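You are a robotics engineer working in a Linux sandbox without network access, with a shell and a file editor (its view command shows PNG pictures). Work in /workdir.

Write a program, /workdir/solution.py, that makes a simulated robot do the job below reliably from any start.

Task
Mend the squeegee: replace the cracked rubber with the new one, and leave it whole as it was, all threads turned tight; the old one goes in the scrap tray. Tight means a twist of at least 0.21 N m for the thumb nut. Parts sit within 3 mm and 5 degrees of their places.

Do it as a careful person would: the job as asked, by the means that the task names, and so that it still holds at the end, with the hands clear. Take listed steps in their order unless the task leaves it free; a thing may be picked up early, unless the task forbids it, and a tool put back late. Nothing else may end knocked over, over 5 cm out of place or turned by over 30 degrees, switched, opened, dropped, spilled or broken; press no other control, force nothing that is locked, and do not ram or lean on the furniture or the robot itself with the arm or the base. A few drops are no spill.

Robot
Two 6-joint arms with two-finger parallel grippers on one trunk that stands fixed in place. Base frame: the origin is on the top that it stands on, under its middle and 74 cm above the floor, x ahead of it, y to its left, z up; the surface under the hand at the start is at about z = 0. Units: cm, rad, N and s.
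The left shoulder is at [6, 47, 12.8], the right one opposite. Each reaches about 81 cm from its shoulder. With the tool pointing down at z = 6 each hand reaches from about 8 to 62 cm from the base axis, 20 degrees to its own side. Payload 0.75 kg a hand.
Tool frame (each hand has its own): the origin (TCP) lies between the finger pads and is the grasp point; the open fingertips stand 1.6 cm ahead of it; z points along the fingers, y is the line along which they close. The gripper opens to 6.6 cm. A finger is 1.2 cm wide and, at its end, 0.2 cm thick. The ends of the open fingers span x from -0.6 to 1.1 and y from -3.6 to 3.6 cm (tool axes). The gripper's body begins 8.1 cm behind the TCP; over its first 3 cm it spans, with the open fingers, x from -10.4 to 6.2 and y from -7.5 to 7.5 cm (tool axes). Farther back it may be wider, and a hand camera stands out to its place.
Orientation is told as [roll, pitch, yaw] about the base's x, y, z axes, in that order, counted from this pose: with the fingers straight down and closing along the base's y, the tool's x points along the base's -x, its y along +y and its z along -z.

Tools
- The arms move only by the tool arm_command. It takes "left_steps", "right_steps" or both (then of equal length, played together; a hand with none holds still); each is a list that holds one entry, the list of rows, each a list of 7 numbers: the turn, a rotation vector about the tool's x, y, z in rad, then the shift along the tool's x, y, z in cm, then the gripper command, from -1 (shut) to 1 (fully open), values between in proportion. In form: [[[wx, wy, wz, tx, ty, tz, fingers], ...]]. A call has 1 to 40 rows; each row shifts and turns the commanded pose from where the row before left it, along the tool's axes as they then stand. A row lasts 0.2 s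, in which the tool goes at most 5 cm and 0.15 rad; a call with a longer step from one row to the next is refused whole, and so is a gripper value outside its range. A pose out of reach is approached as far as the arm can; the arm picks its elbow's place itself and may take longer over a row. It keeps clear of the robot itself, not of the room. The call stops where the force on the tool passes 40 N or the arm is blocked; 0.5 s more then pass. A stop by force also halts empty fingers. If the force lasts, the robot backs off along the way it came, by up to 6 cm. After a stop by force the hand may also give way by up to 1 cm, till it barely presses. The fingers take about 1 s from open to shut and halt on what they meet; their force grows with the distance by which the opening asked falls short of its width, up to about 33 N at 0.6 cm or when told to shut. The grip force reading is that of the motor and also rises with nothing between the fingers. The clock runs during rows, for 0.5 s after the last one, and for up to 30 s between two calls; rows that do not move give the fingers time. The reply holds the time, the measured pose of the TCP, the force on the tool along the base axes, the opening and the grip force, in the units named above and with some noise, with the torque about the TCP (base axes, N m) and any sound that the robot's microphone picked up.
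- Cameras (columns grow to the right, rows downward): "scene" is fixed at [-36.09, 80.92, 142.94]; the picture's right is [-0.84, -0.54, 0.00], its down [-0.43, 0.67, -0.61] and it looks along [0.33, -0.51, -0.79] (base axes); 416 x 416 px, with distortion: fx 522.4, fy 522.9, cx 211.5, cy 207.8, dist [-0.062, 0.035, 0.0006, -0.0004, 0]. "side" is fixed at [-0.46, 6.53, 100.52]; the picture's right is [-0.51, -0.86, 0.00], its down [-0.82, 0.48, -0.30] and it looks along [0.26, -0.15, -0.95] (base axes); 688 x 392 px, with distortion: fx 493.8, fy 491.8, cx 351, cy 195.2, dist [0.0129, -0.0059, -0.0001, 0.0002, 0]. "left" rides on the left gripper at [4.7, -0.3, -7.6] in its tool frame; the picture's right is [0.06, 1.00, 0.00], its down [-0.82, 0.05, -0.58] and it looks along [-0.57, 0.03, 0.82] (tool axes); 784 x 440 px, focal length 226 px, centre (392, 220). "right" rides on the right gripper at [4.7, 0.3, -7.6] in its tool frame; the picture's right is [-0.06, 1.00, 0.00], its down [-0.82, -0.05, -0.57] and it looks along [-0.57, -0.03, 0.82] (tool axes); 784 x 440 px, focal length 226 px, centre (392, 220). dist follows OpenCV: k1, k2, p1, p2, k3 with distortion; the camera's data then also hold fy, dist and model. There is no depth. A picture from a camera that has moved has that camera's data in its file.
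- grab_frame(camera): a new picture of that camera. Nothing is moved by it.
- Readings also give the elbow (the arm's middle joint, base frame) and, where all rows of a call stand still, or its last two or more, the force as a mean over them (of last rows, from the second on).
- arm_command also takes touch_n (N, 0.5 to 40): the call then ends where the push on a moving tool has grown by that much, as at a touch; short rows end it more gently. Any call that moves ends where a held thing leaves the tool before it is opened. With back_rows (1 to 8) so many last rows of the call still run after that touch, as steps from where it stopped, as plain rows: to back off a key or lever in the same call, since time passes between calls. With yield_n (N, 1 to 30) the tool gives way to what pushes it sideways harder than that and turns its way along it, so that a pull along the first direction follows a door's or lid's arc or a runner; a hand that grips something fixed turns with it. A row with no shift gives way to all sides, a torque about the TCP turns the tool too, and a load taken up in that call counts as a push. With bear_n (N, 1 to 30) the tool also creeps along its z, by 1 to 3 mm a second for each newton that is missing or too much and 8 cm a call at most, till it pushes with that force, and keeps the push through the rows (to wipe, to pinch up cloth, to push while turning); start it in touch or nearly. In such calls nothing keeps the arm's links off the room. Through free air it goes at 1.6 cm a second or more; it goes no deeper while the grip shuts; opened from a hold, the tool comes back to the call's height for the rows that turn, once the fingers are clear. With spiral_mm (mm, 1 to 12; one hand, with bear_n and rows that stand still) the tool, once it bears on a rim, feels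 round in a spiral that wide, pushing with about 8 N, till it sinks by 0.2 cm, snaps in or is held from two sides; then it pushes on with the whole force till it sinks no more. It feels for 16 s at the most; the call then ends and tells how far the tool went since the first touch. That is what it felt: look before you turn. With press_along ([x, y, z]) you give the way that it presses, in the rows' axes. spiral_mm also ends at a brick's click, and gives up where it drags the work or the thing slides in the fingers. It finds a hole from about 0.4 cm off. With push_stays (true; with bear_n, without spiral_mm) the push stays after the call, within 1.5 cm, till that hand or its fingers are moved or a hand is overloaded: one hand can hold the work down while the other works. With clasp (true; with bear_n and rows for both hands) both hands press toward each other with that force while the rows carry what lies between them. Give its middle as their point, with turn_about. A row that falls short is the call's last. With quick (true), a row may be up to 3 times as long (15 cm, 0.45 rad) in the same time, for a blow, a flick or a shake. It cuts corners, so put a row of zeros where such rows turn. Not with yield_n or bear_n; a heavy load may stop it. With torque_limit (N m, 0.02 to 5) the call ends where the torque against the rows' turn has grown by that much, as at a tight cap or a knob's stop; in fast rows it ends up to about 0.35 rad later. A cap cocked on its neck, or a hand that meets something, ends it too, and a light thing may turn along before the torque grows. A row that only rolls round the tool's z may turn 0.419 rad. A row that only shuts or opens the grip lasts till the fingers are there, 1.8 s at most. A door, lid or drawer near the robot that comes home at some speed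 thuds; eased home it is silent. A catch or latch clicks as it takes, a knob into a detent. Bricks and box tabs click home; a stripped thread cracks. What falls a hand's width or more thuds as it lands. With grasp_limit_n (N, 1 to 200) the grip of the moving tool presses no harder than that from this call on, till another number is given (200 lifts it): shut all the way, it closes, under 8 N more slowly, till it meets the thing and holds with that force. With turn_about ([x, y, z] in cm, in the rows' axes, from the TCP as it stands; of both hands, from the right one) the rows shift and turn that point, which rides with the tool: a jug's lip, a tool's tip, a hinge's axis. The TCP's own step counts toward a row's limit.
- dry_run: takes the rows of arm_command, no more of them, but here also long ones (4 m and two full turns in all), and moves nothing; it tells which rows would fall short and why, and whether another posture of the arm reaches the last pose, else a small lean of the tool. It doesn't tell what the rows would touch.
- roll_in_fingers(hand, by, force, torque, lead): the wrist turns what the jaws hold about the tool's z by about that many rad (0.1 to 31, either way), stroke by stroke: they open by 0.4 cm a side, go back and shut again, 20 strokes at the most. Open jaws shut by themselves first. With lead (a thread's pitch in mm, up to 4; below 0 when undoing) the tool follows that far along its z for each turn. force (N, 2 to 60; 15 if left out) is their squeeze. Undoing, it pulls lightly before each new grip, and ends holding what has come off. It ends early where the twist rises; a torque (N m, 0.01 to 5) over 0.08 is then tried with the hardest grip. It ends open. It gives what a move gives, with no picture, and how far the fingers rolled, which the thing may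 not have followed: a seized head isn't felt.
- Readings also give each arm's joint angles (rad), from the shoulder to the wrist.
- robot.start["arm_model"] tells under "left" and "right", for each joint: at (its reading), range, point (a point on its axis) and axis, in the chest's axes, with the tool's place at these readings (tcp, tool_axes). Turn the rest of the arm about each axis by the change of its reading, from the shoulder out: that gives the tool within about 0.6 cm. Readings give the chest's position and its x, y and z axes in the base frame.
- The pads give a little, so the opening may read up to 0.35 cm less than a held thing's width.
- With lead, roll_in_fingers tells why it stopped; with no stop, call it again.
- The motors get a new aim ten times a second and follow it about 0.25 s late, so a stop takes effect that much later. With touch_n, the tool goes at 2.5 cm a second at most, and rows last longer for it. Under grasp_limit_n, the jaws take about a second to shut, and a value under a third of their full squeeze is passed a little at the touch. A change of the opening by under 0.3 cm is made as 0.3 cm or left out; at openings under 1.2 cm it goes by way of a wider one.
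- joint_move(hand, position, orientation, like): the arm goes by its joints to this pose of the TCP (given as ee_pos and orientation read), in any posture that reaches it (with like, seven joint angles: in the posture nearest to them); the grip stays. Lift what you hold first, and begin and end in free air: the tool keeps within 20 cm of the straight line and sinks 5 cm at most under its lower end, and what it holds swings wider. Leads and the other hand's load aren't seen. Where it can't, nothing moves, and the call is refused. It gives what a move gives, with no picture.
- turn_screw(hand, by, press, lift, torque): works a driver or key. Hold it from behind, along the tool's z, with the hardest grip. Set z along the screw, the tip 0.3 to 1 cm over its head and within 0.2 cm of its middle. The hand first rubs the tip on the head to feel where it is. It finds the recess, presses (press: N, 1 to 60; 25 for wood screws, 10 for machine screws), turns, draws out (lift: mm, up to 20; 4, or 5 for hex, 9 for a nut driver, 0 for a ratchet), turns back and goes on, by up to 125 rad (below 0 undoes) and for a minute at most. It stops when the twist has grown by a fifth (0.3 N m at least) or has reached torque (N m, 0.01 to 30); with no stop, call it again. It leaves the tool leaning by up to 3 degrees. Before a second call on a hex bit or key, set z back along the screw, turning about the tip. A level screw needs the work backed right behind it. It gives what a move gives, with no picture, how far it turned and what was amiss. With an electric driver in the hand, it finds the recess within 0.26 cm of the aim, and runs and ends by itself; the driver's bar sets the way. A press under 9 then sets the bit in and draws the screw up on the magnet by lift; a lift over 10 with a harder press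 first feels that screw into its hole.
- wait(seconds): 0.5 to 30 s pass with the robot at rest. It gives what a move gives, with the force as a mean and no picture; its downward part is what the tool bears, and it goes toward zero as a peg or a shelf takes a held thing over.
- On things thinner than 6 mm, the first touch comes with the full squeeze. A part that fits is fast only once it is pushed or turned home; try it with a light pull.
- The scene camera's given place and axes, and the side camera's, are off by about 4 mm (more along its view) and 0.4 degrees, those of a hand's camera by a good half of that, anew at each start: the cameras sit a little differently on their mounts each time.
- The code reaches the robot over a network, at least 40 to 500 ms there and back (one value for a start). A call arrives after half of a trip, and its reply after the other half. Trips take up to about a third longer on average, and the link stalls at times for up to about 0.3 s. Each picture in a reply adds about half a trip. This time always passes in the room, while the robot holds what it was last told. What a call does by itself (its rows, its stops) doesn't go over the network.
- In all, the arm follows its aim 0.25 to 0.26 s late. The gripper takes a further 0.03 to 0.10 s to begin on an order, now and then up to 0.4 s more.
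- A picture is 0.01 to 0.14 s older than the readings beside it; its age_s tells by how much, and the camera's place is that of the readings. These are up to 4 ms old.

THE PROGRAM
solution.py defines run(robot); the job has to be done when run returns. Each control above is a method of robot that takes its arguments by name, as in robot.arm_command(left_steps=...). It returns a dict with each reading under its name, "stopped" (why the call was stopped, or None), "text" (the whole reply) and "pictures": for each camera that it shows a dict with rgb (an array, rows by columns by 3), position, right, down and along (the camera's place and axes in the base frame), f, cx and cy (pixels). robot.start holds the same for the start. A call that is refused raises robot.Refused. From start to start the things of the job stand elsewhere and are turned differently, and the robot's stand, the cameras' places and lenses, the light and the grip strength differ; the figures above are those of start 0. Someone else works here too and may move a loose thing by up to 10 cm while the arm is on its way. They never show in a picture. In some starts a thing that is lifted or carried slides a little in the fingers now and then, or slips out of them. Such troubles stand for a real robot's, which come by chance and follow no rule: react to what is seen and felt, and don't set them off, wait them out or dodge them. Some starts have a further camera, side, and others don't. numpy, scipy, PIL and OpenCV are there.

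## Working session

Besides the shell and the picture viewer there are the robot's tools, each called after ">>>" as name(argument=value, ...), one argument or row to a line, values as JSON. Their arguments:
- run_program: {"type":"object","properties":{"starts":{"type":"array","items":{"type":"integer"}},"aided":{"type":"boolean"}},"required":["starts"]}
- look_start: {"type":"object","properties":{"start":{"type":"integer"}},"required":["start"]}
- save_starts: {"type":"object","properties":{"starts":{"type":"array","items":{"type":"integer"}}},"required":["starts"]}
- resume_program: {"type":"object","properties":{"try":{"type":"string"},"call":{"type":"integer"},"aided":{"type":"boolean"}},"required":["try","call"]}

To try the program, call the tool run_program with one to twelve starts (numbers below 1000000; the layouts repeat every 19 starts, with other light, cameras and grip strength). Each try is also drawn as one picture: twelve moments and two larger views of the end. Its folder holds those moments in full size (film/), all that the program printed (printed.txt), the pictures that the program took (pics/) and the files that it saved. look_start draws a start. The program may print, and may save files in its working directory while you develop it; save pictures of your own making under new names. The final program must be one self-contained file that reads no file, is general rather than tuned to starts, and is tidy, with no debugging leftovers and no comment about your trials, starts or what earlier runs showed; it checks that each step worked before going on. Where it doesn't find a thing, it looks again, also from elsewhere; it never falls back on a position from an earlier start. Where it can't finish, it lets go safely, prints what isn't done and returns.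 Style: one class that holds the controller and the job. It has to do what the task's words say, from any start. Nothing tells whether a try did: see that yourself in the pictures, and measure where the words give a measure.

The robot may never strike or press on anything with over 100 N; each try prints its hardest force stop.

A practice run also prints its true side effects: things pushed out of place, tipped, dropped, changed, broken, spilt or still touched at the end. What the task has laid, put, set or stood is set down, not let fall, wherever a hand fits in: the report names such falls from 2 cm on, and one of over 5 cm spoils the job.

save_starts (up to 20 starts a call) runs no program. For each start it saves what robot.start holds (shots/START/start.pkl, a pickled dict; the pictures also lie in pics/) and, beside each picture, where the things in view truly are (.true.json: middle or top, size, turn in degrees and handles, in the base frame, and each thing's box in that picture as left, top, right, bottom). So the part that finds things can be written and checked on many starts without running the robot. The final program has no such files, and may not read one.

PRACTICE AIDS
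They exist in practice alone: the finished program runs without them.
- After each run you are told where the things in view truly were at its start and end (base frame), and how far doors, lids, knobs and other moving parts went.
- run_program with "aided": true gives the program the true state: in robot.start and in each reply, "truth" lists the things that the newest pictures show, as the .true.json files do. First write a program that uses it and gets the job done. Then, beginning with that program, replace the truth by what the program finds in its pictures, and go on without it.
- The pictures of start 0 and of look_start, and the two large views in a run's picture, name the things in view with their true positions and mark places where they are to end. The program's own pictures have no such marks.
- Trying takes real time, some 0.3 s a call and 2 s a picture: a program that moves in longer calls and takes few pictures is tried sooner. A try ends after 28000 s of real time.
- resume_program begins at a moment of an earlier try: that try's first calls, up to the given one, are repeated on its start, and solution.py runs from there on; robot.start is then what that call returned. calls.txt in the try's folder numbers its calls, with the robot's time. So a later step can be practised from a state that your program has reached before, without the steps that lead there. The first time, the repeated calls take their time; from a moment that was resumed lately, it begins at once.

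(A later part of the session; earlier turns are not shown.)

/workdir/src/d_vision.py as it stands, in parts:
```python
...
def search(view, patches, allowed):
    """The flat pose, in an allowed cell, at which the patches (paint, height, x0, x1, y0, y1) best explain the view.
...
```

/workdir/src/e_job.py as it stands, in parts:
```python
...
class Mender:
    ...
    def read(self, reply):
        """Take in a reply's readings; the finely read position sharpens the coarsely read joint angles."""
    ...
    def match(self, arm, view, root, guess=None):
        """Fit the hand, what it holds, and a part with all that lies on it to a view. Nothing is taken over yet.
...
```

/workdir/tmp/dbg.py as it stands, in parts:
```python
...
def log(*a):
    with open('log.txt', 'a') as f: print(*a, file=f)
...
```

View /workdir/tmp/m1.png

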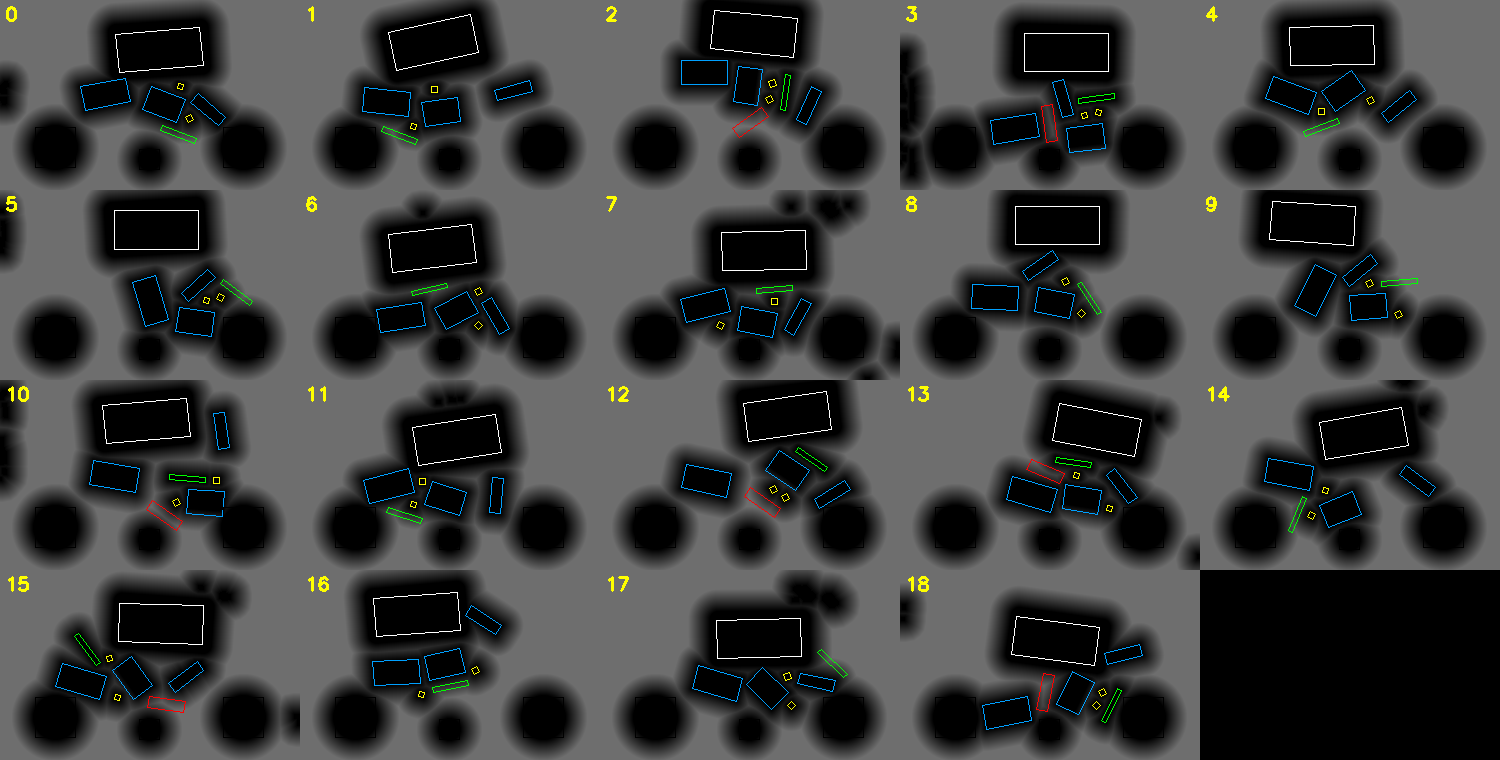

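>>> run_program(
  starts=[21,25,26,27,29,31,33,34,35,36,37,20],
  aided=true,
)

```text
start 21: the program ran to its end; ended at 1175 s after 815 calls; force stops 0; side effects: none; picture: runs/017_start21/film.png
truly, at the start (base frame, cm): squeegee handle middle [37.0, 1.9, 2.2], turned -8.0 degrees; new rubber middle [27.0, -29.7, 0.5], turned -25.0 degrees; clamp strip middle [36.6, -1.3, 2.2], turned -8.0 degrees; thumb nut middle [31.6, -0.6, 3.3], turned -8.0 degrees; thumb nut middle [41.5, -2.0, 3.3], turned -8.0 degrees; cracked rubber middle [36.4, -2.7, 1.4], turned -8.0 degrees; scrap top [43.6, 22.4, 0.4], turned -90.0 degrees; scrap tray middle [43.6, 22.4, 1.3], turned -90.0 degrees; squeegee leaflet middle [62.9, -2.3, 13.3], turned -96.0 degrees
truly, at the end (base frame, cm): squeegee handle middle [40.6, -8.1, 2.2], turned 111.0 degrees; new rubber middle [44.8, -6.3, 1.3], turned 111.0 degrees; clamp strip middle [43.7, -6.9, 2.2], turned 111.0 degrees; thumb nut middle [45.5, -11.5, 3.3], turned -58.0 degrees; thumb nut middle [41.8, -2.2, 3.3], turned -18.0 degrees; cracked rubber middle [43.5, 22.4, 0.9], turned 90.0 degrees; scrap top [43.6, 22.4, 0.4], turned -90.0 degrees; scrap tray middle [43.6, 22.4, 1.3], turned -90.0 degrees
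Trouble: the second thumb nut doesn't show where it should be.
Trouble: the new rubber doesn't go over the studs.
Trouble: the new rubber doesn't go over the studs.
Trouble: the first thumb nut has been moved.
The squeegee is mended.

start 25: the program ran to its end; ended at 1170 s after 745 calls; force stops 0; side effects: none; picture: runs/017_start25/film.png
truly, at the start (base frame, cm): squeegee handle middle [20.6, -2.9, 2.2], turned -62.0 degrees; new rubber middle [16.8, -23.1, 0.5], turned 30.0 degrees; clamp strip middle [17.7, -4.4, 2.2], turned -62.0 degrees; thumb nut middle [15.4, 0.0, 3.3], turned -62.0 degrees; thumb nut middle [20.1, -8.8, 3.3], turned -62.0 degrees; cracked rubber middle [16.5, -5.0, 1.4], turned -62.0 degrees; scrap top [16.0, 24.3, 0.4], turned -81.0 degrees; squeegee leaflet middle [50.5, 8.6, 13.3], turned -83.0 degrees; scrap tray middle [16.0, 24.3, 1.3], turned -81.0 degrees
truly, at the end (base frame, cm): squeegee handle middle [20.3, -2.4, 2.2], turned -61.0 degrees; new rubber middle [16.3, -4.5, 1.3], turned -61.0 degrees; clamp strip middle [17.5, -3.9, 2.2], turned -61.0 degrees; thumb nut middle [15.1, 0.5, 3.3], turned -116.0 degrees; thumb nut middle [23.5, -16.6, 0.8], turned 52.0 degrees; cracked rubber middle [15.8, 24.3, 0.9], turned -81.0 degrees; scrap top [16.0, 24.3, 0.4], turned -81.0 degrees; scrap tray middle [16.0, 24.3, 1.3], turned -81.0 degrees
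Trouble: the second thumb nut doesn't go over the studs.
Trouble: the second thumb nut doesn't go over the studs.
Trouble: the second thumb nut doesn't go over the studs.
Trouble: the second thumb nut doesn't go over the studs.
Trouble: the second thumb nut doesn't go over the studs.
Trouble: the second thumb nut doesn't go over the studs.
Not done: fit the second thumb nut; screw down the second thumb nut; tighten again the first thumb nut; tighten again the second thumb nut; check the squeegee; check the scrap tray.

start 26: the program ran to its end; ended at 1173 s after 821 calls; force stops 0; side effects: none; picture: runs/017_start26/film.png
truly, at the start (base frame, cm): squeegee handle middle [14.8, -4.0, 2.2], turned -101.0 degrees; new rubber middle [16.3, -24.1, 0.5], turned -29.0 degrees; clamp strip middle [11.7, -3.4, 2.2], turned -101.0 degrees; thumb nut middle [12.6, 1.5, 3.3], turned -101.0 degrees; thumb nut middle [10.7, -8.3, 3.3], turned -101.0 degrees; cracked rubber middle [10.3, -3.1, 1.4], turned -101.0 degrees; scrap top [22.1, 22.0, 0.4], turned -76.0 degrees; squeegee leaflet middle [49.3, -7.2, 13.3], turned -89.0 degrees; scrap tray middle [22.1, 22.0, 1.3], turned -76.0 degrees
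truly, at the end (base frame, cm): squeegee handle middle [14.8, -3.4, 2.2], turned -107.0 degrees; new rubber middle [10.4, -2.0, 1.3], turned -107.0 degrees; clamp strip middle [11.6, -2.3, 2.2], turned -107.0 degrees; thumb nut middle [13.1, 2.4, 3.3], turned 124.0 degrees; thumb nut middle [10.2, -7.2, 3.3], turned -16.0 degrees; cracked rubber middle [22.0, 21.9, 0.9], turned -76.0 degrees; scrap top [22.1, 22.0, 0.4], turned -76.0 degrees; scrap tray middle [22.1, 22.0, 1.3], turned -76.0 degrees
The squeegee is mended.

start 27: the program ran to its end; ended at 1028 s after 660 calls; force stops 0; side effects: none; picture: runs/017_start27/film.png
truly, at the start (base frame, cm): squeegee handle middle [24.5, -2.5, 2.2], turned -101.0 degrees; new rubber middle [42.0, 4.4, 0.5], turned -56.0 degrees; clamp strip middle [21.3, -1.9, 2.2], turned -101.0 degrees; thumb nut middle [22.2, 3.1, 3.3], turned -101.0 degrees; thumb nut middle [20.4, -6.8, 3.3], turned -101.0 degrees; cracked rubber middle [20.0, -1.6, 1.4], turned -101.0 degrees; scrap top [26.1, 27.3, 0.4], turned -92.0 degrees; scrap tray middle [26.1, 27.3, 1.3], turned -92.0 degrees; squeegee leaflet middle [61.9, -4.1, 13.3], turned -90.0 degrees
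truly, at the end (base frame, cm): squeegee handle middle [25.3, -3.4, 2.2], turned -103.0 degrees; new rubber middle [20.8, -2.4, 1.3], turned -103.0 degrees; clamp strip middle [22.1, -2.6, 2.2], turned -103.0 degrees; thumb nut middle [23.2, 2.2, 3.3], turned 6.0 degrees; thumb nut middle [21.0, -7.5, 3.3], turned -74.0 degrees; cracked rubber middle [25.9, 27.3, 0.9], turned -91.0 degrees; scrap top [26.1, 27.3, 0.4], turned -92.0 degrees; scrap tray middle [26.1, 27.3, 1.3], turned -92.0 degrees
Trouble: the new rubber doesn't go over the studs.
The squeegee is mended.

start 29: the program ran to its end; ended at 587 s after 407 calls; force stops 1, the hardest at 40 N; side effects: none; picture: runs/017_start29/film.png
truly, at the start (base frame, cm): squeegee handle middle [19.6, -28.0, 2.2], turned -94.0 degrees; new rubber middle [54.4, -36.1, 0.5], turned -172.0 degrees; clamp strip middle [16.4, -27.8, 2.2], turned -94.0 degrees; thumb nut middle [16.7, -22.8, 3.3], turned -94.0 degrees; thumb nut middle [16.0, -32.8, 3.3], turned -94.0 degrees; cracked rubber middle [15.0, -27.7, 1.4], turned -94.0 degrees; scrap top [31.4, 17.5, 0.4], turned -100.0 degrees; scrap tray middle [31.4, 17.5, 1.3], turned -100.0 degrees; lid middle [67.0, 79.0, 8.1], turned -80.0 degrees
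truly, at the end (base frame, cm): squeegee handle middle [19.2, -29.3, 2.2], turned -101.0 degrees; new rubber middle [17.2, -35.9, 4.0], turned -61.0 degrees; clamp strip middle [29.8, -16.9, 0.4], turned -91.0 degrees; thumb nut middle [19.5, -13.9, 0.8], turned 18.0 degrees; thumb nut middle [29.9, -31.1, 0.8], turned -81.0 degrees; cracked rubber middle [31.3, 17.6, 0.9], turned -99.0 degrees; scrap top [31.3, 17.6, 0.4], turned -100.0 degrees; scrap tray middle [31.3, 17.6, 1.3], turned -100.0 degrees
Trouble: the right arm was stopped (stopped in row 15 (right hand): the arm was blocked; the commanded pose is now the measured one).
Trouble: the right arm was stopped (stopped in row 9 (right hand): the force on the tool passed its limit at 40 N (the readings are from after the stop); the commanded pose is now the measured one).
Trouble: the right arm was stopped (stopped in row 7 (right hand): the held thing left the tool; the commanded pose is now the measured one).
Trouble: the fingers missed the new rubber.
Trouble: the fingers missed the new rubber.
Trouble: the fingers missed the new rubber.
Trouble: the fingers missed the new rubber.
Trouble: the fingers missed the new rubber.
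Trouble: the fingers missed the new rubber.
Not done: pick up the new rubber; fit the new rubber; fit the clamp strip; fit the first thumb nut; screw down the first thumb nut; fit the second thumb nut; screw down the second thumb nut; tighten again the first thumb nut; tighten again the second thumb nut; check the squeegee; check the scrap tray.

start 31: the program ran to its end; ended at 531 s after 359 calls; force stops 0; side effects: none; picture: runs/017_start31/film.png
truly, at the start (base frame, cm): squeegee handle middle [35.6, -19.6, 2.2], turned -125.0 degrees; new rubber middle [22.5, -41.4, 0.5], turned -58.0 degrees; clamp strip middle [32.9, -17.8, 2.2], turned -125.0 degrees; thumb nut middle [35.8, -13.7, 3.3], turned -125.0 degrees; thumb nut middle [30.1, -21.9, 3.3], turned -125.0 degrees; cracked rubber middle [31.8, -17.0, 1.4], turned -125.0 degrees; scrap top [29.3, 21.7, 0.4], turned -102.0 degrees; scrap tray middle [29.3, 21.7, 1.3], turned -102.0 degrees; squeegee leaflet middle [61.6, -18.9, 13.3], turned -82.0 degrees
truly, at the end (base frame, cm): squeegee handle middle [35.3, -20.1, 2.2], turned -120.0 degrees; new rubber middle [22.5, -41.4, 0.5], turned -58.0 degrees; clamp strip middle [39.3, -33.0, 0.4], turned -120.0 degrees; thumb nut middle [25.7, -11.5, 0.8], turned -13.0 degrees; thumb nut middle [21.1, -19.0, 0.8], turned 17.0 degrees; cracked rubber middle [29.2, 21.6, 0.9], turned -102.0 degrees; scrap top [29.3, 21.6, 0.4], turned -102.0 degrees; scrap tray middle [29.3, 21.6, 1.3], turned -102.0 degrees
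Trouble: the fingers missed the new rubber.
Trouble: the fingers missed the new rubber.
Trouble: the fingers missed the new rubber.
Trouble: the fingers missed the new rubber.
Trouble: the fingers missed the new rubber.
Trouble: the fingers missed the new rubber.
Not done: fit the new rubber; fit the clamp strip; fit the first thumb nut; screw down the first thumb nut; fit the second thumb nut; screw down the second thumb nut; tighten again the first thumb nut; tighten again the second thumb nut; check the squeegee; check the scrap tray.

start 33: the program ran to its end; ended at 1268 s after 813 calls; force stops 0; side effects: none; picture: runs/017_start33/film.png
truly, at the start (base frame, cm): squeegee handle middle [16.1, 5.0, 2.2], turned -68.0 degrees; new rubber middle [29.3, -34.0, 0.5], turned 52.0 degrees; clamp strip middle [13.1, 3.8, 2.2], turned -68.0 degrees; thumb nut middle [11.2, 8.5, 3.3], turned -68.0 degrees; thumb nut middle [15.0, -0.8, 3.3], turned -68.0 degrees; cracked rubber middle [11.8, 3.3, 1.4], turned -68.0 degrees; scrap top [32.6, 30.3, 0.4], turned -101.0 degrees; squeegee leaflet middle [52.9, -7.1, 13.3], turned -80.0 degrees; scrap tray middle [32.6, 30.3, 1.3], turned -101.0 degrees
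truly, at the end (base frame, cm): squeegee handle middle [15.7, 4.5, 2.2], turned -69.0 degrees; new rubber middle [11.5, 2.7, 1.3], turned -69.0 degrees; clamp strip middle [12.7, 3.3, 2.2], turned -69.0 degrees; thumb nut middle [10.9, 8.0, 3.3], turned 174.0 degrees; thumb nut middle [14.5, -1.4, 3.3], turned -24.0 degrees; cracked rubber middle [32.5, 30.2, 0.9], turned -100.0 degrees; scrap top [32.6, 30.3, 0.4], turned -101.0 degrees; scrap tray middle [32.6, 30.3, 1.3], turned -101.0 degrees
Trouble: the new rubber doesn't show where it should be.
Trouble: the new rubber has been moved.
The squeegee is mended.

start 34: the program ran to its end; ended at 1024 s after 595 calls; force stops 0; side effects: none; picture: runs/017_start34/film.png
truly, at the start (base frame, cm): squeegee handle middle [26.4, 7.5, 2.2], turned -144.0 degrees; new rubber middle [26.3, -18.3, 0.5], turned 127.0 degrees; clamp strip middle [24.6, 10.1, 2.2], turned -144.0 degrees; thumb nut middle [28.6, 13.0, 3.3], turned -144.0 degrees; thumb nut middle [20.5, 7.2, 3.3], turned -144.0 degrees; cracked rubber middle [23.7, 11.2, 1.4], turned -144.0 degrees; scrap top [24.1, 34.2, 0.4], turned -106.0 degrees; squeegee leaflet middle [52.9, -5.9, 13.3], turned -92.0 degrees; scrap tray middle [24.1, 34.2, 1.3], turned -106.0 degrees
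truly, at the end (base frame, cm): squeegee handle middle [26.4, 8.5, 2.2], turned -140.0 degrees; new rubber middle [23.3, 12.0, 1.3], turned -140.0 degrees; clamp strip middle [24.3, 11.1, 2.2], turned -140.0 degrees; thumb nut middle [28.1, 14.2, 3.3], turned -93.0 degrees; thumb nut middle [20.4, 7.8, 3.3], turned -102.0 degrees; cracked rubber middle [24.0, 34.1, 0.9], turned -105.0 degrees; scrap top [24.1, 34.2, 0.4], turned -106.0 degrees; scrap tray middle [24.1, 34.2, 1.3], turned -106.0 degrees
The squeegee is mended.

start 35: the program crashed; ended at 9 s after 6 calls; force stops 0; side effects: none; picture: runs/017_start35/film.png
truly, at the start (base frame, cm): squeegee handle middle [33.8, 2.5, 2.2], turned -78.0 degrees; new rubber middle [54.6, -17.1, 0.5], turned -123.0 degrees; clamp strip middle [30.6, 1.9, 2.2], turned -78.0 degrees; thumb nut middle [29.6, 6.8, 3.3], turned -78.0 degrees; thumb nut middle [31.6, -3.0, 3.3], turned -78.0 degrees; cracked rubber middle [29.2, 1.6, 1.4], turned -78.0 degrees; scrap top [28.5, 26.5, 0.4], turned -87.0 degrees; scrap tray middle [28.5, 26.5, 1.3], turned -87.0 degrees; squeegee leaflet middle [57.5, 16.2, 13.3], turned -86.0 degrees
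truly, at the end (base frame, cm): squeegee handle middle [33.8, 2.5, 2.2], turned -78.0 degrees; new rubber middle [54.6, -17.1, 0.5], turned -123.0 degrees; clamp strip middle [30.6, 1.9, 2.2], turned -78.0 degrees; thumb nut middle [29.6, 6.8, 3.3], turned -78.0 degrees; thumb nut middle [31.6, -3.0, 3.3], turned -78.0 degrees; cracked rubber middle [29.2, 1.6, 1.4], turned -78.0 degrees; scrap top [28.5, 26.5, 0.4], turned -87.0 degrees; scrap tray middle [28.5, 26.5, 1.3], turned -87.0 degrees; squeegee leaflet middle [57.5, 16.2, 13.3], turned -86.0 degrees
Traceback (most recent call last):
  File "solution.py", line 1566, in run
    else: Debug(Spy(robot)).run()
          ~~~~~~~~~~~~~~~~~~~~~^^
  File "solution.py", line 1458, in run
    if not self.attempt(*tried[-1][1:]) and not any(self.attempt(self.recover) for _ in range(3)):
           ~~~~~~~~~~~~^^^^^^^^^^^^^^^^
  File "solution.py", line 1447, in attempt
    step(*arguments)
    ~~~~^^^^^^^^^^^^
  File "solution.py", line 1555, in g
    try: r=f(s,*a,**k)
           ~^^^^^^^^^^
  File "solution.py", line 1054, in find
    for guess in self.leads(name):
                 ~~~~~~~~~~^^^^^^
  File "solution.py", line 1035, in leads
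    found = [self.locate(view, name, WORKSPACE & in_range(view)) for view in views]
             ~~~~~~~~~~~^^^^^^^^^^^^^^^^^^^^^^^^^^^^^^^^^^^^^^^^
  File "solution.py", line 983, in locate
    return search(view, [(paint, height + lift, *box) for paint, height, *box in self.patches(name)], allowed)
  File "solution.py", line 522, in search
    cells, allowed = (grid[window_round(allowed, half)] for grid in (CELLS, allowed))
    ^^^^^^^^^^^^^^
  File "solution.py", line 522, in <genexpr>
    cells, allowed = (grid[window_round(allowed, half)] for grid in (CELLS, allowed))
                           ~~~~~~~~~~~~^^^^^^^^^^^^^^^
  File "solution.py", line 477, in window_round
    return tuple(slice(max(used.min() - margin, 0), used.max() + margin + 1) for used in np.nonzero(allowed))
  File "solution.py", line 477, in <genexpr>
    return tuple(slice(max(used.min() - margin, 0), used.max() + margin + 1) for used in np.nonzero(allowed))
                           ~~~~~~~~^^
ValueError: zero-size array to reduction operation minimum which has no identity

start 36: the program ran to its end; ended at 1254 s after 634 calls; force stops 0; side effects: none; picture: runs/017_start36/film.png
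truly, at the start (base frame, cm): squeegee handle middle [21.3, -9.9, 2.2], turned -134.0 degrees; new rubber middle [23.6, -33.5, 0.5], turned -102.0 degrees; clamp strip middle [19.0, -7.6, 2.2], turned -134.0 degrees; thumb nut middle [22.4, -4.1, 3.3], turned -134.0 degrees; thumb nut middle [15.5, -11.2, 3.3], turned -134.0 degrees; cracked rubber middle [18.0, -6.7, 1.4], turned -134.0 degrees; scrap top [23.1, 16.0, 0.4], turned -106.0 degrees; lid middle [52.0, 79.0, 8.1], turned -80.0 degrees; squeegee leaflet middle [45.5, -4.8, 13.3], turned -89.0 degrees; empty brown ink tub middle [52.0, 79.0, 4.1], turned -80.0 degrees; scrap tray middle [23.1, 16.0, 1.3], turned -106.0 degrees
truly, at the end (base frame, cm): squeegee handle middle [21.3, -10.3, 2.2], turned -137.0 degrees; new rubber middle [18.0, -6.9, 1.3], turned -137.0 degrees; clamp strip middle [19.0, -7.9, 2.2], turned -137.0 degrees; thumb nut middle [22.7, -4.5, 3.3], turned -65.0 degrees; thumb nut middle [15.4, -11.3, 3.3], turned -102.0 degrees; cracked rubber middle [23.1, 15.9, 0.9], turned -106.0 degrees; scrap top [23.1, 16.0, 0.4], turned -106.0 degrees; scrap tray middle [23.1, 16.0, 1.3], turned -106.0 degrees; lid middle [52.0, 79.0, 8.1], turned -80.0 degrees; empty brown ink tub middle [52.0, 79.0, 4.1], turned -80.0 degrees
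Trouble: the new rubber doesn't go over the studs.
The squeegee is mended.

start 37: the program ran to its end; ended at 956 s after 631 calls; force stops 0; side effects: none; picture: runs/017_start37/film.png
truly, at the start (base frame, cm): squeegee handle middle [18.6, -12.0, 2.2], turned -26.0 degrees; new rubber middle [37.5, -37.1, 0.5], turned -75.0 degrees; clamp strip middle [17.2, -14.9, 2.2], turned -26.0 degrees; thumb nut middle [12.7, -12.7, 3.3], turned -26.0 degrees; thumb nut middle [21.7, -17.1, 3.3], turned -26.0 degrees; cracked rubber middle [16.6, -16.2, 1.4], turned -26.0 degrees; scrap top [8.2, 21.3, 0.4], turned -79.0 degrees; lid middle [52.0, 79.0, 8.1], turned -80.0 degrees; empty brown ink tub middle [52.0, 79.0, 4.1], turned -80.0 degrees
truly, at the end (base frame, cm): squeegee handle middle [19.6, -12.2, 2.2], turned -32.0 degrees; new rubber middle [17.2, -16.2, 1.3], turned -32.0 degrees; clamp strip middle [17.9, -15.0, 2.2], turned -32.0 degrees; thumb nut middle [13.6, -12.4, 3.3], turned 14.0 degrees; thumb nut middle [22.1, -17.6, 3.3], turned 6.0 degrees; cracked rubber middle [8.3, 21.5, 0.9], turned -80.0 degrees; scrap top [8.2, 21.3, 0.4], turned -79.0 degrees; scrap tray middle [8.2, 21.3, 1.3], turned -79.0 degrees; lid middle [52.0, 79.0, 8.1], turned -80.0 degrees
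Trouble: the right arm was stopped (stopped in row 9 (right hand): the held thing left the tool; the commanded pose is now the measured one).
The squeegee is mended.

start 20: the program ran to its end; ended at 963 s after 633 calls; force stops 0; side effects: none; picture: runs/017_start20/film.png
truly, at the start (base frame, cm): squeegee handle middle [25.0, 4.4, 2.2], turned -81.0 degrees; new rubber middle [34.4, -32.1, 0.5], turned 105.0 degrees; clamp strip middle [21.8, 3.8, 2.2], turned -81.0 degrees; thumb nut middle [21.0, 8.8, 3.3], turned -81.0 degrees; thumb nut middle [22.5, -1.1, 3.3], turned -81.0 degrees; cracked rubber middle [20.4, 3.6, 1.4], turned -81.0 degrees; scrap top [28.9, 31.5, 0.4], turned -96.0 degrees; scrap tray middle [28.9, 31.5, 1.3], turned -96.0 degrees; squeegee leaflet middle [58.5, 8.0, 13.3], turned -78.0 degrees
truly, at the end (base frame, cm): squeegee handle middle [24.7, 6.0, 2.2], turned -87.0 degrees; new rubber middle [20.2, 5.7, 1.3], turned -87.0 degrees; clamp strip middle [21.5, 5.9, 2.2], turned -87.0 degrees; thumb nut middle [21.2, 10.8, 3.3], turned -47.0 degrees; thumb nut middle [21.8, 0.9, 3.3], turned -27.0 degrees; cracked rubber middle [28.7, 31.4, 0.9], turned -96.0 degrees; scrap top [28.9, 31.5, 0.4], turned -96.0 degrees; scrap tray middle [28.9, 31.5, 1.3], turned -96.0 degrees
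Trouble: the clamp strip doesn't go over the studs.
The squeegee is mended.
```

```bash
cd /workdir && cat > tmp/ins.py <<'E'
import re,sys,numpy as np
# insertion summary: at each view inside slip_on, estimated pose on handle vs truth
NAMES={'new':'new rubber','strip':'clamp strip','nut0':'thumb nut','nut1':'thumb nut'}
for run in sys.argv[2:]:
    L=open(f'/workdir/runs/{run}/log.txt').read().split('\n'); cur=None; print('---',run)
    for l in L:
        m=re.match(r'== (\w+) (\S+) ?(\S+)?',l)
        if m and m.group(1)=='slip_on': cur=m.group(3) if re.search(sys.argv[1],m.group(3)) else None; cur and print(l); continue
        if m and m.group(1) in ('deliver','screw_down','recover','take_off'): cur=None
        if not cur: continue
        if l.startswith('#') and 'grab' in l: n=l.split()[0]; tr=[]
        elif l.startswith('#'): last=l
        if 'TRUE '+NAMES[cur] in l: tr.append(l.split(NAMES[cur])[1])
        if l.startswith('   fit'): ft=re.search(r"'"+cur+r"': '(\S+?)'",l); hd=re.search(r"'handle': '(\S+?)'",l)
        if 'on handle' in l:
            a,b=[np.array(eval(x)) for x in re.findall(r'\[.*?\]',l)]
            t=max(tr,key=lambda x:float(x.split(']')[0].split(',')[-1])) if tr else ''
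            print('  ',n,'hand',a[:3],(a[3:]+90)%180-90,'| on',b[:3],((b[3:]+90)%180-90).round(1),ft.group(1),hd.group(1),'|',t[t.index(']')+1:] if t else '','Fz',re.search(r'F \[.*, (\S+)\]',last).group(1))
        if l.startswith('!!'): print(l)
E
python tmp/ins.py new 017_start27 017_start36 | sed 's/  */ /g' | cut -c1-170;  python tmp/ins.py strip 017_start20 | sed 's/  */ /g' | cut -c1-170
```

```text
--- 017_start27
== slip_on left new @230
 #234 hand [-0.08 0.01 1.92] [0. 0.14 0.01] | on [-3.95 -5.4 6.47] [1. 0.7 0.8] 85/85+50/57 27/28+44/84 | -96.0 1 [6.3, 7.5] Fz -4.3
 #237 hand [-0.07 0.01 1.91] [-0.11 0.1 0.06] | on [ 0.04 -1.25 5.14] [ 0.4 0.1 -0.1] 85/85+51/57 30/31+9/9 | -97.0 0 [5.0, 6.0] Fz -0.3
 #242 hand [-0.07 0.01 1.91] [-0.17 0.09 0.06] | on [ 0.26 -1.33 4.88] [ 0.2 -0.4 0.1] 85/85+55/57 29/30+8/8 | -96.0 0 [4.7, 5.8] Fz 0.9
 #246 hand [-0.07 0.01 1.91] [-0.17 0.12 0.05] | on [ 0.01 -1.36 4.62] [0.1 0.1 0. ] 85/85+51/57 29/30+10/10 | -96.0 0 [4.5, 5.5] Fz -3.4
 #248 hand [-0.06 0.01 1.91] [-0.29 -0.61 0.03] | on [ 0.17 -1.38 4.36] [ 0.1 -0. 0.2] 85/85+56/57 28/29+9/9 | -96.0 0 [4.3, 5.2] Fz 2.4
 #252 hand [-0.07 0.01 1.92] [-0.12 -0.64 -0.04] | on [-3.79 -5.55 6.7 ] [ 0.4 -0.2 0.2] 84/85+50/57 33/34+46/83 | -96.0 0 [6.6, 7.6] Fz -3.0
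 #255 hand [-0.06 0.01 1.91] [-0.16 -0.67 0.03] | on [ 0.18 -1.37 5.1 ] [-0. 0. 0.] 85/85+57/57 30/31+9/9 | -96.0 0 [5.0, 5.9] Fz -0.1
 #259 hand [-0.06 0.01 1.9 ] [-0.25 -0.66 0.04] | on [ 0.01 -1.32 4.67] [ 0. -0.1 0.3] 85/85+55/57 29/30+10/10 | -96.0 0 [4.6, 5.5] Fz 0.1
 #264 hand [-0.06 0.01 1.91] [-0.2 -0.66 0.03] | on [ 0.01 -1.32 4.62] [ 0.1 -0.1 -0.1] 85/85+54/57 30/30+10/10 | -97.0 0 [4.6, 5.5] Fz -2.5
 #269 hand [-0.06 0.01 1.91] [-0.08 -0.64 0.02] | on [ 0.03 -1.43 4.64] [ 0.1 -0.1 -0. ] 85/85+56/57 30/30+9/9 | -97.0 0 [4.6, 5.5] Fz -0.2
 #271 hand [-0.06 0.01 1.91] [-0.15 -1. 0. ] | on [ 0.16 -1.43 4.34] [ 0. -0. 0.] 85/85+52/57 28/29+9/9 | -96.0 0 [4.3, 5.2] Fz 5.4
!! TROUBLE in slip_on the new rubber doesn't go over the studs
== slip_on left new @293
 #297 hand [0.03 0.01 1.76] [ 0.11 -0.02 -0.03] | on [-3.97 -5.36 6.83] [0.8 0.3 0.4] 84/85+47/57 28/29+42/80 | -96.0 1 [6.7, 7.8] Fz -4.4
 #300 hand [0.04 0.01 1.75] [ 0.07 -0.05 0. ] | on [ 0.02 -1.42 4.98] [ 0. 0.4 -0.1] 85/85+51/57 30/31+9/9 | -97.0 0 [4.9, 5.9] Fz -3.4
 #305 hand [0.03 0.01 1.76] [ 0.18 -0.05 0. ] | on [-0.05 -1.46 4.57] [0.1 0.2 0.3] 85/85+52/57 29/30+9/9 | -96.0 0 [4.5, 5.5] Fz -3.5
 #310 hand [0.04 0.01 1.75] [ 0.03 -0.03 0. ] | on [-0.06 -1.41 4.5 ] [-0.2 -0. 0.2] 85/85+52/57 29/30+9/9 | -96.0 0 [4.4, 5.3] Fz 1.1
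 #314 hand [0.04 0.01 1.76] [ 0.18 -0.03 -0.01] | on [ 0.02 -1.41 4.55] [ 0.1 -0.1 0.1] 85/85+54/57 29/30+9/9 | -96.0 0 [4.5, 5.4] Fz 0.0
 #316 hand [0.04 0.01 1.75] [ 0.08 -0.04 -0.01] | on [-0. -1.35 3.92] [ 0. -0. 0.] 85/85+54/57 28/28+10/10 | -96.0 0 [3.9, 4.8] Fz -3.5
 #318 hand [0.04 0.01 1.75] [ 0.36 -0.02 -0.02] | on [-0.02 -1.32 3.42] [ 0.3 0.2 -0. ] 85/85+49/57 27/28+28/28 | -96.0 0 [3.3, 4.3] Fz -2.0
--- 017_start36
== slip_on right new @220
 #224 hand [ 0.06 -0. 1.86] [-0.33 0. 0.02] | on [ 4.23 -4.93 6.44] [ 1. -0.4 -0.1] 87/88+56/57 28/29+28/52 | -133.0 1 [6.3, 7.4] Fz -0.2
 #227 hand [ 0.07 -0. 1.86] [-0.14 -0.01 0.03] | on [ 0.1 -1.28 5. ] [ 0.6 0.1 -0.2] 88/88+57/57 32/32+8/10 | -133.0 0 [4.9, 5.9] Fz -2.1
 #232 hand [ 0.06 -0. 1.86] [-0.26 0.01 0.04] | on [-0.16 -1.37 4.44] [ 0. 0.1 -0.1] 88/88+57/57 31/31+7/10 | -133.0 0 [4.4, 5.3] Fz -1.3
 #237 hand [ 0.07 -0. 1.86] [-0.21 -0.01 0.03] | on [-0.15 -1.44 4.7 ] [0. 0.2 0.3] 88/88+57/57 32/32+6/9 | -133.0 0 [4.6, 5.6] Fz -2.5
 #242 hand [ 0.06 -0. 1.86] [-0.22 0. 0.04] | on [-0.03 -1.37 4.65] [0.1 0.2 0.2] 88/88+56/57 31/31+7/10 | -133.0 0 [4.6, 5.6] Fz -4.5
 #244 hand [ 0.07 -0. 1.86] [-0.07 0.28 0.05] | on [-0.13 -1.46 4.28] [-0. -0.1 -0.1] 88/88+57/57 30/31+8/11 | -133.0 0 [4.2, 5.2] Fz 3.8
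 #248 hand [ 0.06 -0. 1.86] [-0.31 0.35 0.05] | on [ 3.85 -5.29 6.71] [-0.3 0.2 -0.2] 87/88+56/57 29/30+55/81 | -134.0 0 [6.7, 7.6] Fz -1.1
 #251 hand [ 0.07 -0.01 1.86] [0.02 0.33 0.04] | on [-0.02 -1.25 5.23] [ 0.4 -0.1 -0.1] 88/88+57/57 33/33+6/10 | -133.0 0 [5.2, 6.1] Fz -1.1
 #255 hand [ 0.07 -0.01 1.86] [-0.04 0.33 0.05] | on [-0.05 -1.44 4.6 ] [-0.1 -0.1 -0. ] 88/88+57/57 31/31+7/10 | -133.0 0 [4.6, 5.5] Fz -4.1
 #257 hand [ 0.07 -0.01 1.86] [-0.11 0.47 0.07] | on [-0.09 -1.42 4.25] [-0.1 -0.1 -0.1] 88/88+57/57 30/31+7/10 | -133.0 0 [4.2, 5.1] Fz 7.0
!! TROUBLE in slip_on the new rubber doesn't go over the studs
== slip_on right new @280
 #284 hand [ 0.01 -0.01 1.89] [ 0.2 0.07 -0.08] | on [ 4.35 -5.34 6.82] [ 0.6 -0.3 0.4] 87/88+56/57 27/29+27/52 | -133.0 1 [6.7, 7.8] Fz -3.3
 #287 hand [ 0.01 -0.01 1.89] [ 0.23 0.05 -0.09] | on [-0.02 -1.43 5.04] [ 0.2 -0.3 0.3] 88/88+57/57 33/33+8/10 | -133.0 0 [5.0, 6.0] Fz -1.5
 #289 hand [ 0.01 -0.01 1.89] [ 0.22 0.07 -0.07] | on [ 0.04 -1.42 4.64] [-0.2 -0.1 -0.3] 88/88+57/57 32/32+7/10 | -134.0 0 [4.6, 5.5] Fz -2.9
 #291 hand [ 0.01 -0.01 1.89] [ 0.24 0.05 -0.07] | on [ 0.12 -1.34 3.71] [ 0.2 -0. 0.1] 88/88+57/57 29/30+9/11 | -133.0 0 [3.7, 4.6] Fz -2.5
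 #293 hand [ 0.01 -0.01 1.89] [ 0.2 0.03 -0.08] | on [-0.06 -1.35 3.52] [-0.1 -0.1 -0.2] 88/88+54/57 29/30+9/11 | -134.0 0 [3.5, 4.4] Fz -0.2
--- 017_start20
== slip_on left strip @265
 #269 hand [-0.01 -0. 1.77] [-0.19 0.37 -0.35] | on [-3.9 -4.24 6.92] [ 0.1 0.2 -1.1] 79/82+34/48 0/0+27/59 | -82.0 0 [6.9, 7.8] Fz 0.2
 #272 hand [-0.08 0. 1.78] [-0.18 0.1 -0.33] | on [0.05 0.03 5.3 ] [ 0.1 0.2 -0.1] 83/84+38/48 33/33+3/3 | -81.0 0 [5.2, 6.1] Fz -0.8
 #277 hand [-0.01 0. 1.74] [-0.17 0.18 -0.31] | on [-0.07 0.06 4.51] [ 0.2 -0.1 -0. ] 80/82+43/48 31/31+5/5 | -81.0 0 [4.4, 5.2] Fz -1.4
 #282 hand [-0.03 0. 1.75] [-0.35 0.11 -0.29] | on [-0.06 0.11 4.49] [-0.2 0.2 0. ] 80/83+46/48 31/31+5/5 | -81.0 0 [4.4, 5.3] Fz -1.8
 #286 hand [-0.01 0. 1.75] [-0.13 0.23 -0.3 ] | on [-0.06 -0.02 4.65] [ 0.2 -0.1 -0.1] 80/82+45/48 31/31+4/4 | -81.0 0 [4.5, 5.4] Fz -3.6
 #288 hand [-0.08 0. 1.77] [-0.11 -0.07 -0.3 ] | on [0.06 0. 4.33] [-0. 0. -0.1] 80/83+41/48 31/31+4/4 | -81.0 0 [4.2, 5.1] Fz 6.7
 #292 hand [-0.01 -0. 1.77] [-0.27 0.25 -0.3 ] | on [-3.92 -3.9 7.11] [-0.3 -0.9 -0.3] 78/82+37/48 0/0+32/58 | -81.0 1 [7.0, 8.0] Fz 1.2
 #295 hand [-0.09 0. 1.78] [-0.11 -0.03 -0.29] | on [0.1 0.03 5.25] [0.3 0.2 0.2] 84/85+36/48 33/33+4/4 | -81.0 0 [5.2, 6.0] Fz -1.2
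 #300 hand [-0.01 0. 1.74] [-0.06 0.07 -0.29] | on [ 0.03 -0.07 4.66] [ 0.1 -0.5 0.1] 80/82+38/48 32/32+4/4 | -81.0 0 [4.5, 5.4] Fz 0.8
 #303 hand [-0.1 0. 1.79] [ 0.01 -0.01 -0.27] | on [ 0.1 -0.02 4.57] [ 0. -0. 0.1] 83/85+43/48 32/32+4/4 | -81.0 0 [4.5, 5.3] Fz -0.5
 #306 hand [-0.01 0. 1.74] [-0.07 0.1 -0.28] | on [-0.09 -0.01 4.66] [-0.1 -0.1 0.1] 79/82+40/48 32/32+4/4 | -81.0 0 [4.5, 5.4] Fz -0.2
 #308 hand [-0.01 0. 1.74] [-0.11 0.06 -0.28] | on [ 0.01 -0.06 4.64] [0. 0.4 0.1] 79/82+38/48 32/32+4/4 | -81.0 1 [4.4, 5.4] Fz -3.3
 #310 hand [-0.09 0. 1.78] [-0.07 -0.21 -0.23] | on [ 0.16 -0.01 4.38] [ 0.1 -0.1 -0.1] 81/85+44/48 32/32+4/4 | -81.0 0 [4.3, 5.1] Fz 9.3
!! TROUBLE in slip_on the clamp strip doesn't go over the studs
== slip_on left strip @333
 #337 hand [ 0.16 -0. 1.88] [-0.42 0.25 -0.13] | on [-4.15 -3.98 6.43] [-0.5 0.3 -0.1] 78/83+34/48 0/0+34/60 | -81.0 1 [6.4, 7.4] Fz -0.6
 #340 hand [ 0.14 -0. 1.86] [-0.38 0.07 -0.14] | on [-0. -0.04 5.02] [0. 0.6 0. ] 82/83+42/48 32/32+4/4 | -81.0 1 [4.8, 5.9] Fz 1.1
 #345 hand [ 0.15 -0. 1.85] [-0.31 0.06 -0.14] | on [-0.13 -0.1 4.51] [-0.1 0.2 -0.1] 79/83+38/48 32/32+4/4 | -81.0 0 [4.4, 5.3] Fz -1.9
 #348 hand [ 0.15 -0. 1.86] [-0.26 0.13 -0.14] | on [0. 0.04 4.68] [ 0.2 -0.1 0.2] 82/83+43/48 32/32+4/4 | -81.0 0 [4.6, 5.4] Fz -0.6
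 #350 hand [ 0.13 -0. 1.85] [-0.18 0.01 -0.13] | on [0.03 0.08 3.73] [0. 0. 0.] 79/83+46/48 30/30+34/37 | -81.0 0 [3.7, 4.6] Fz -3.2
 #352 hand [ 0.09 -0. 1.86] [-0.3 -0.08 -0.13] | on [-0.01 0.03 3.45] [-0.1 0.1 0.1] 78/82+45/48 29/29+30/36 | -81.0 0 [3.4, 4.3] Fz -2.4
```

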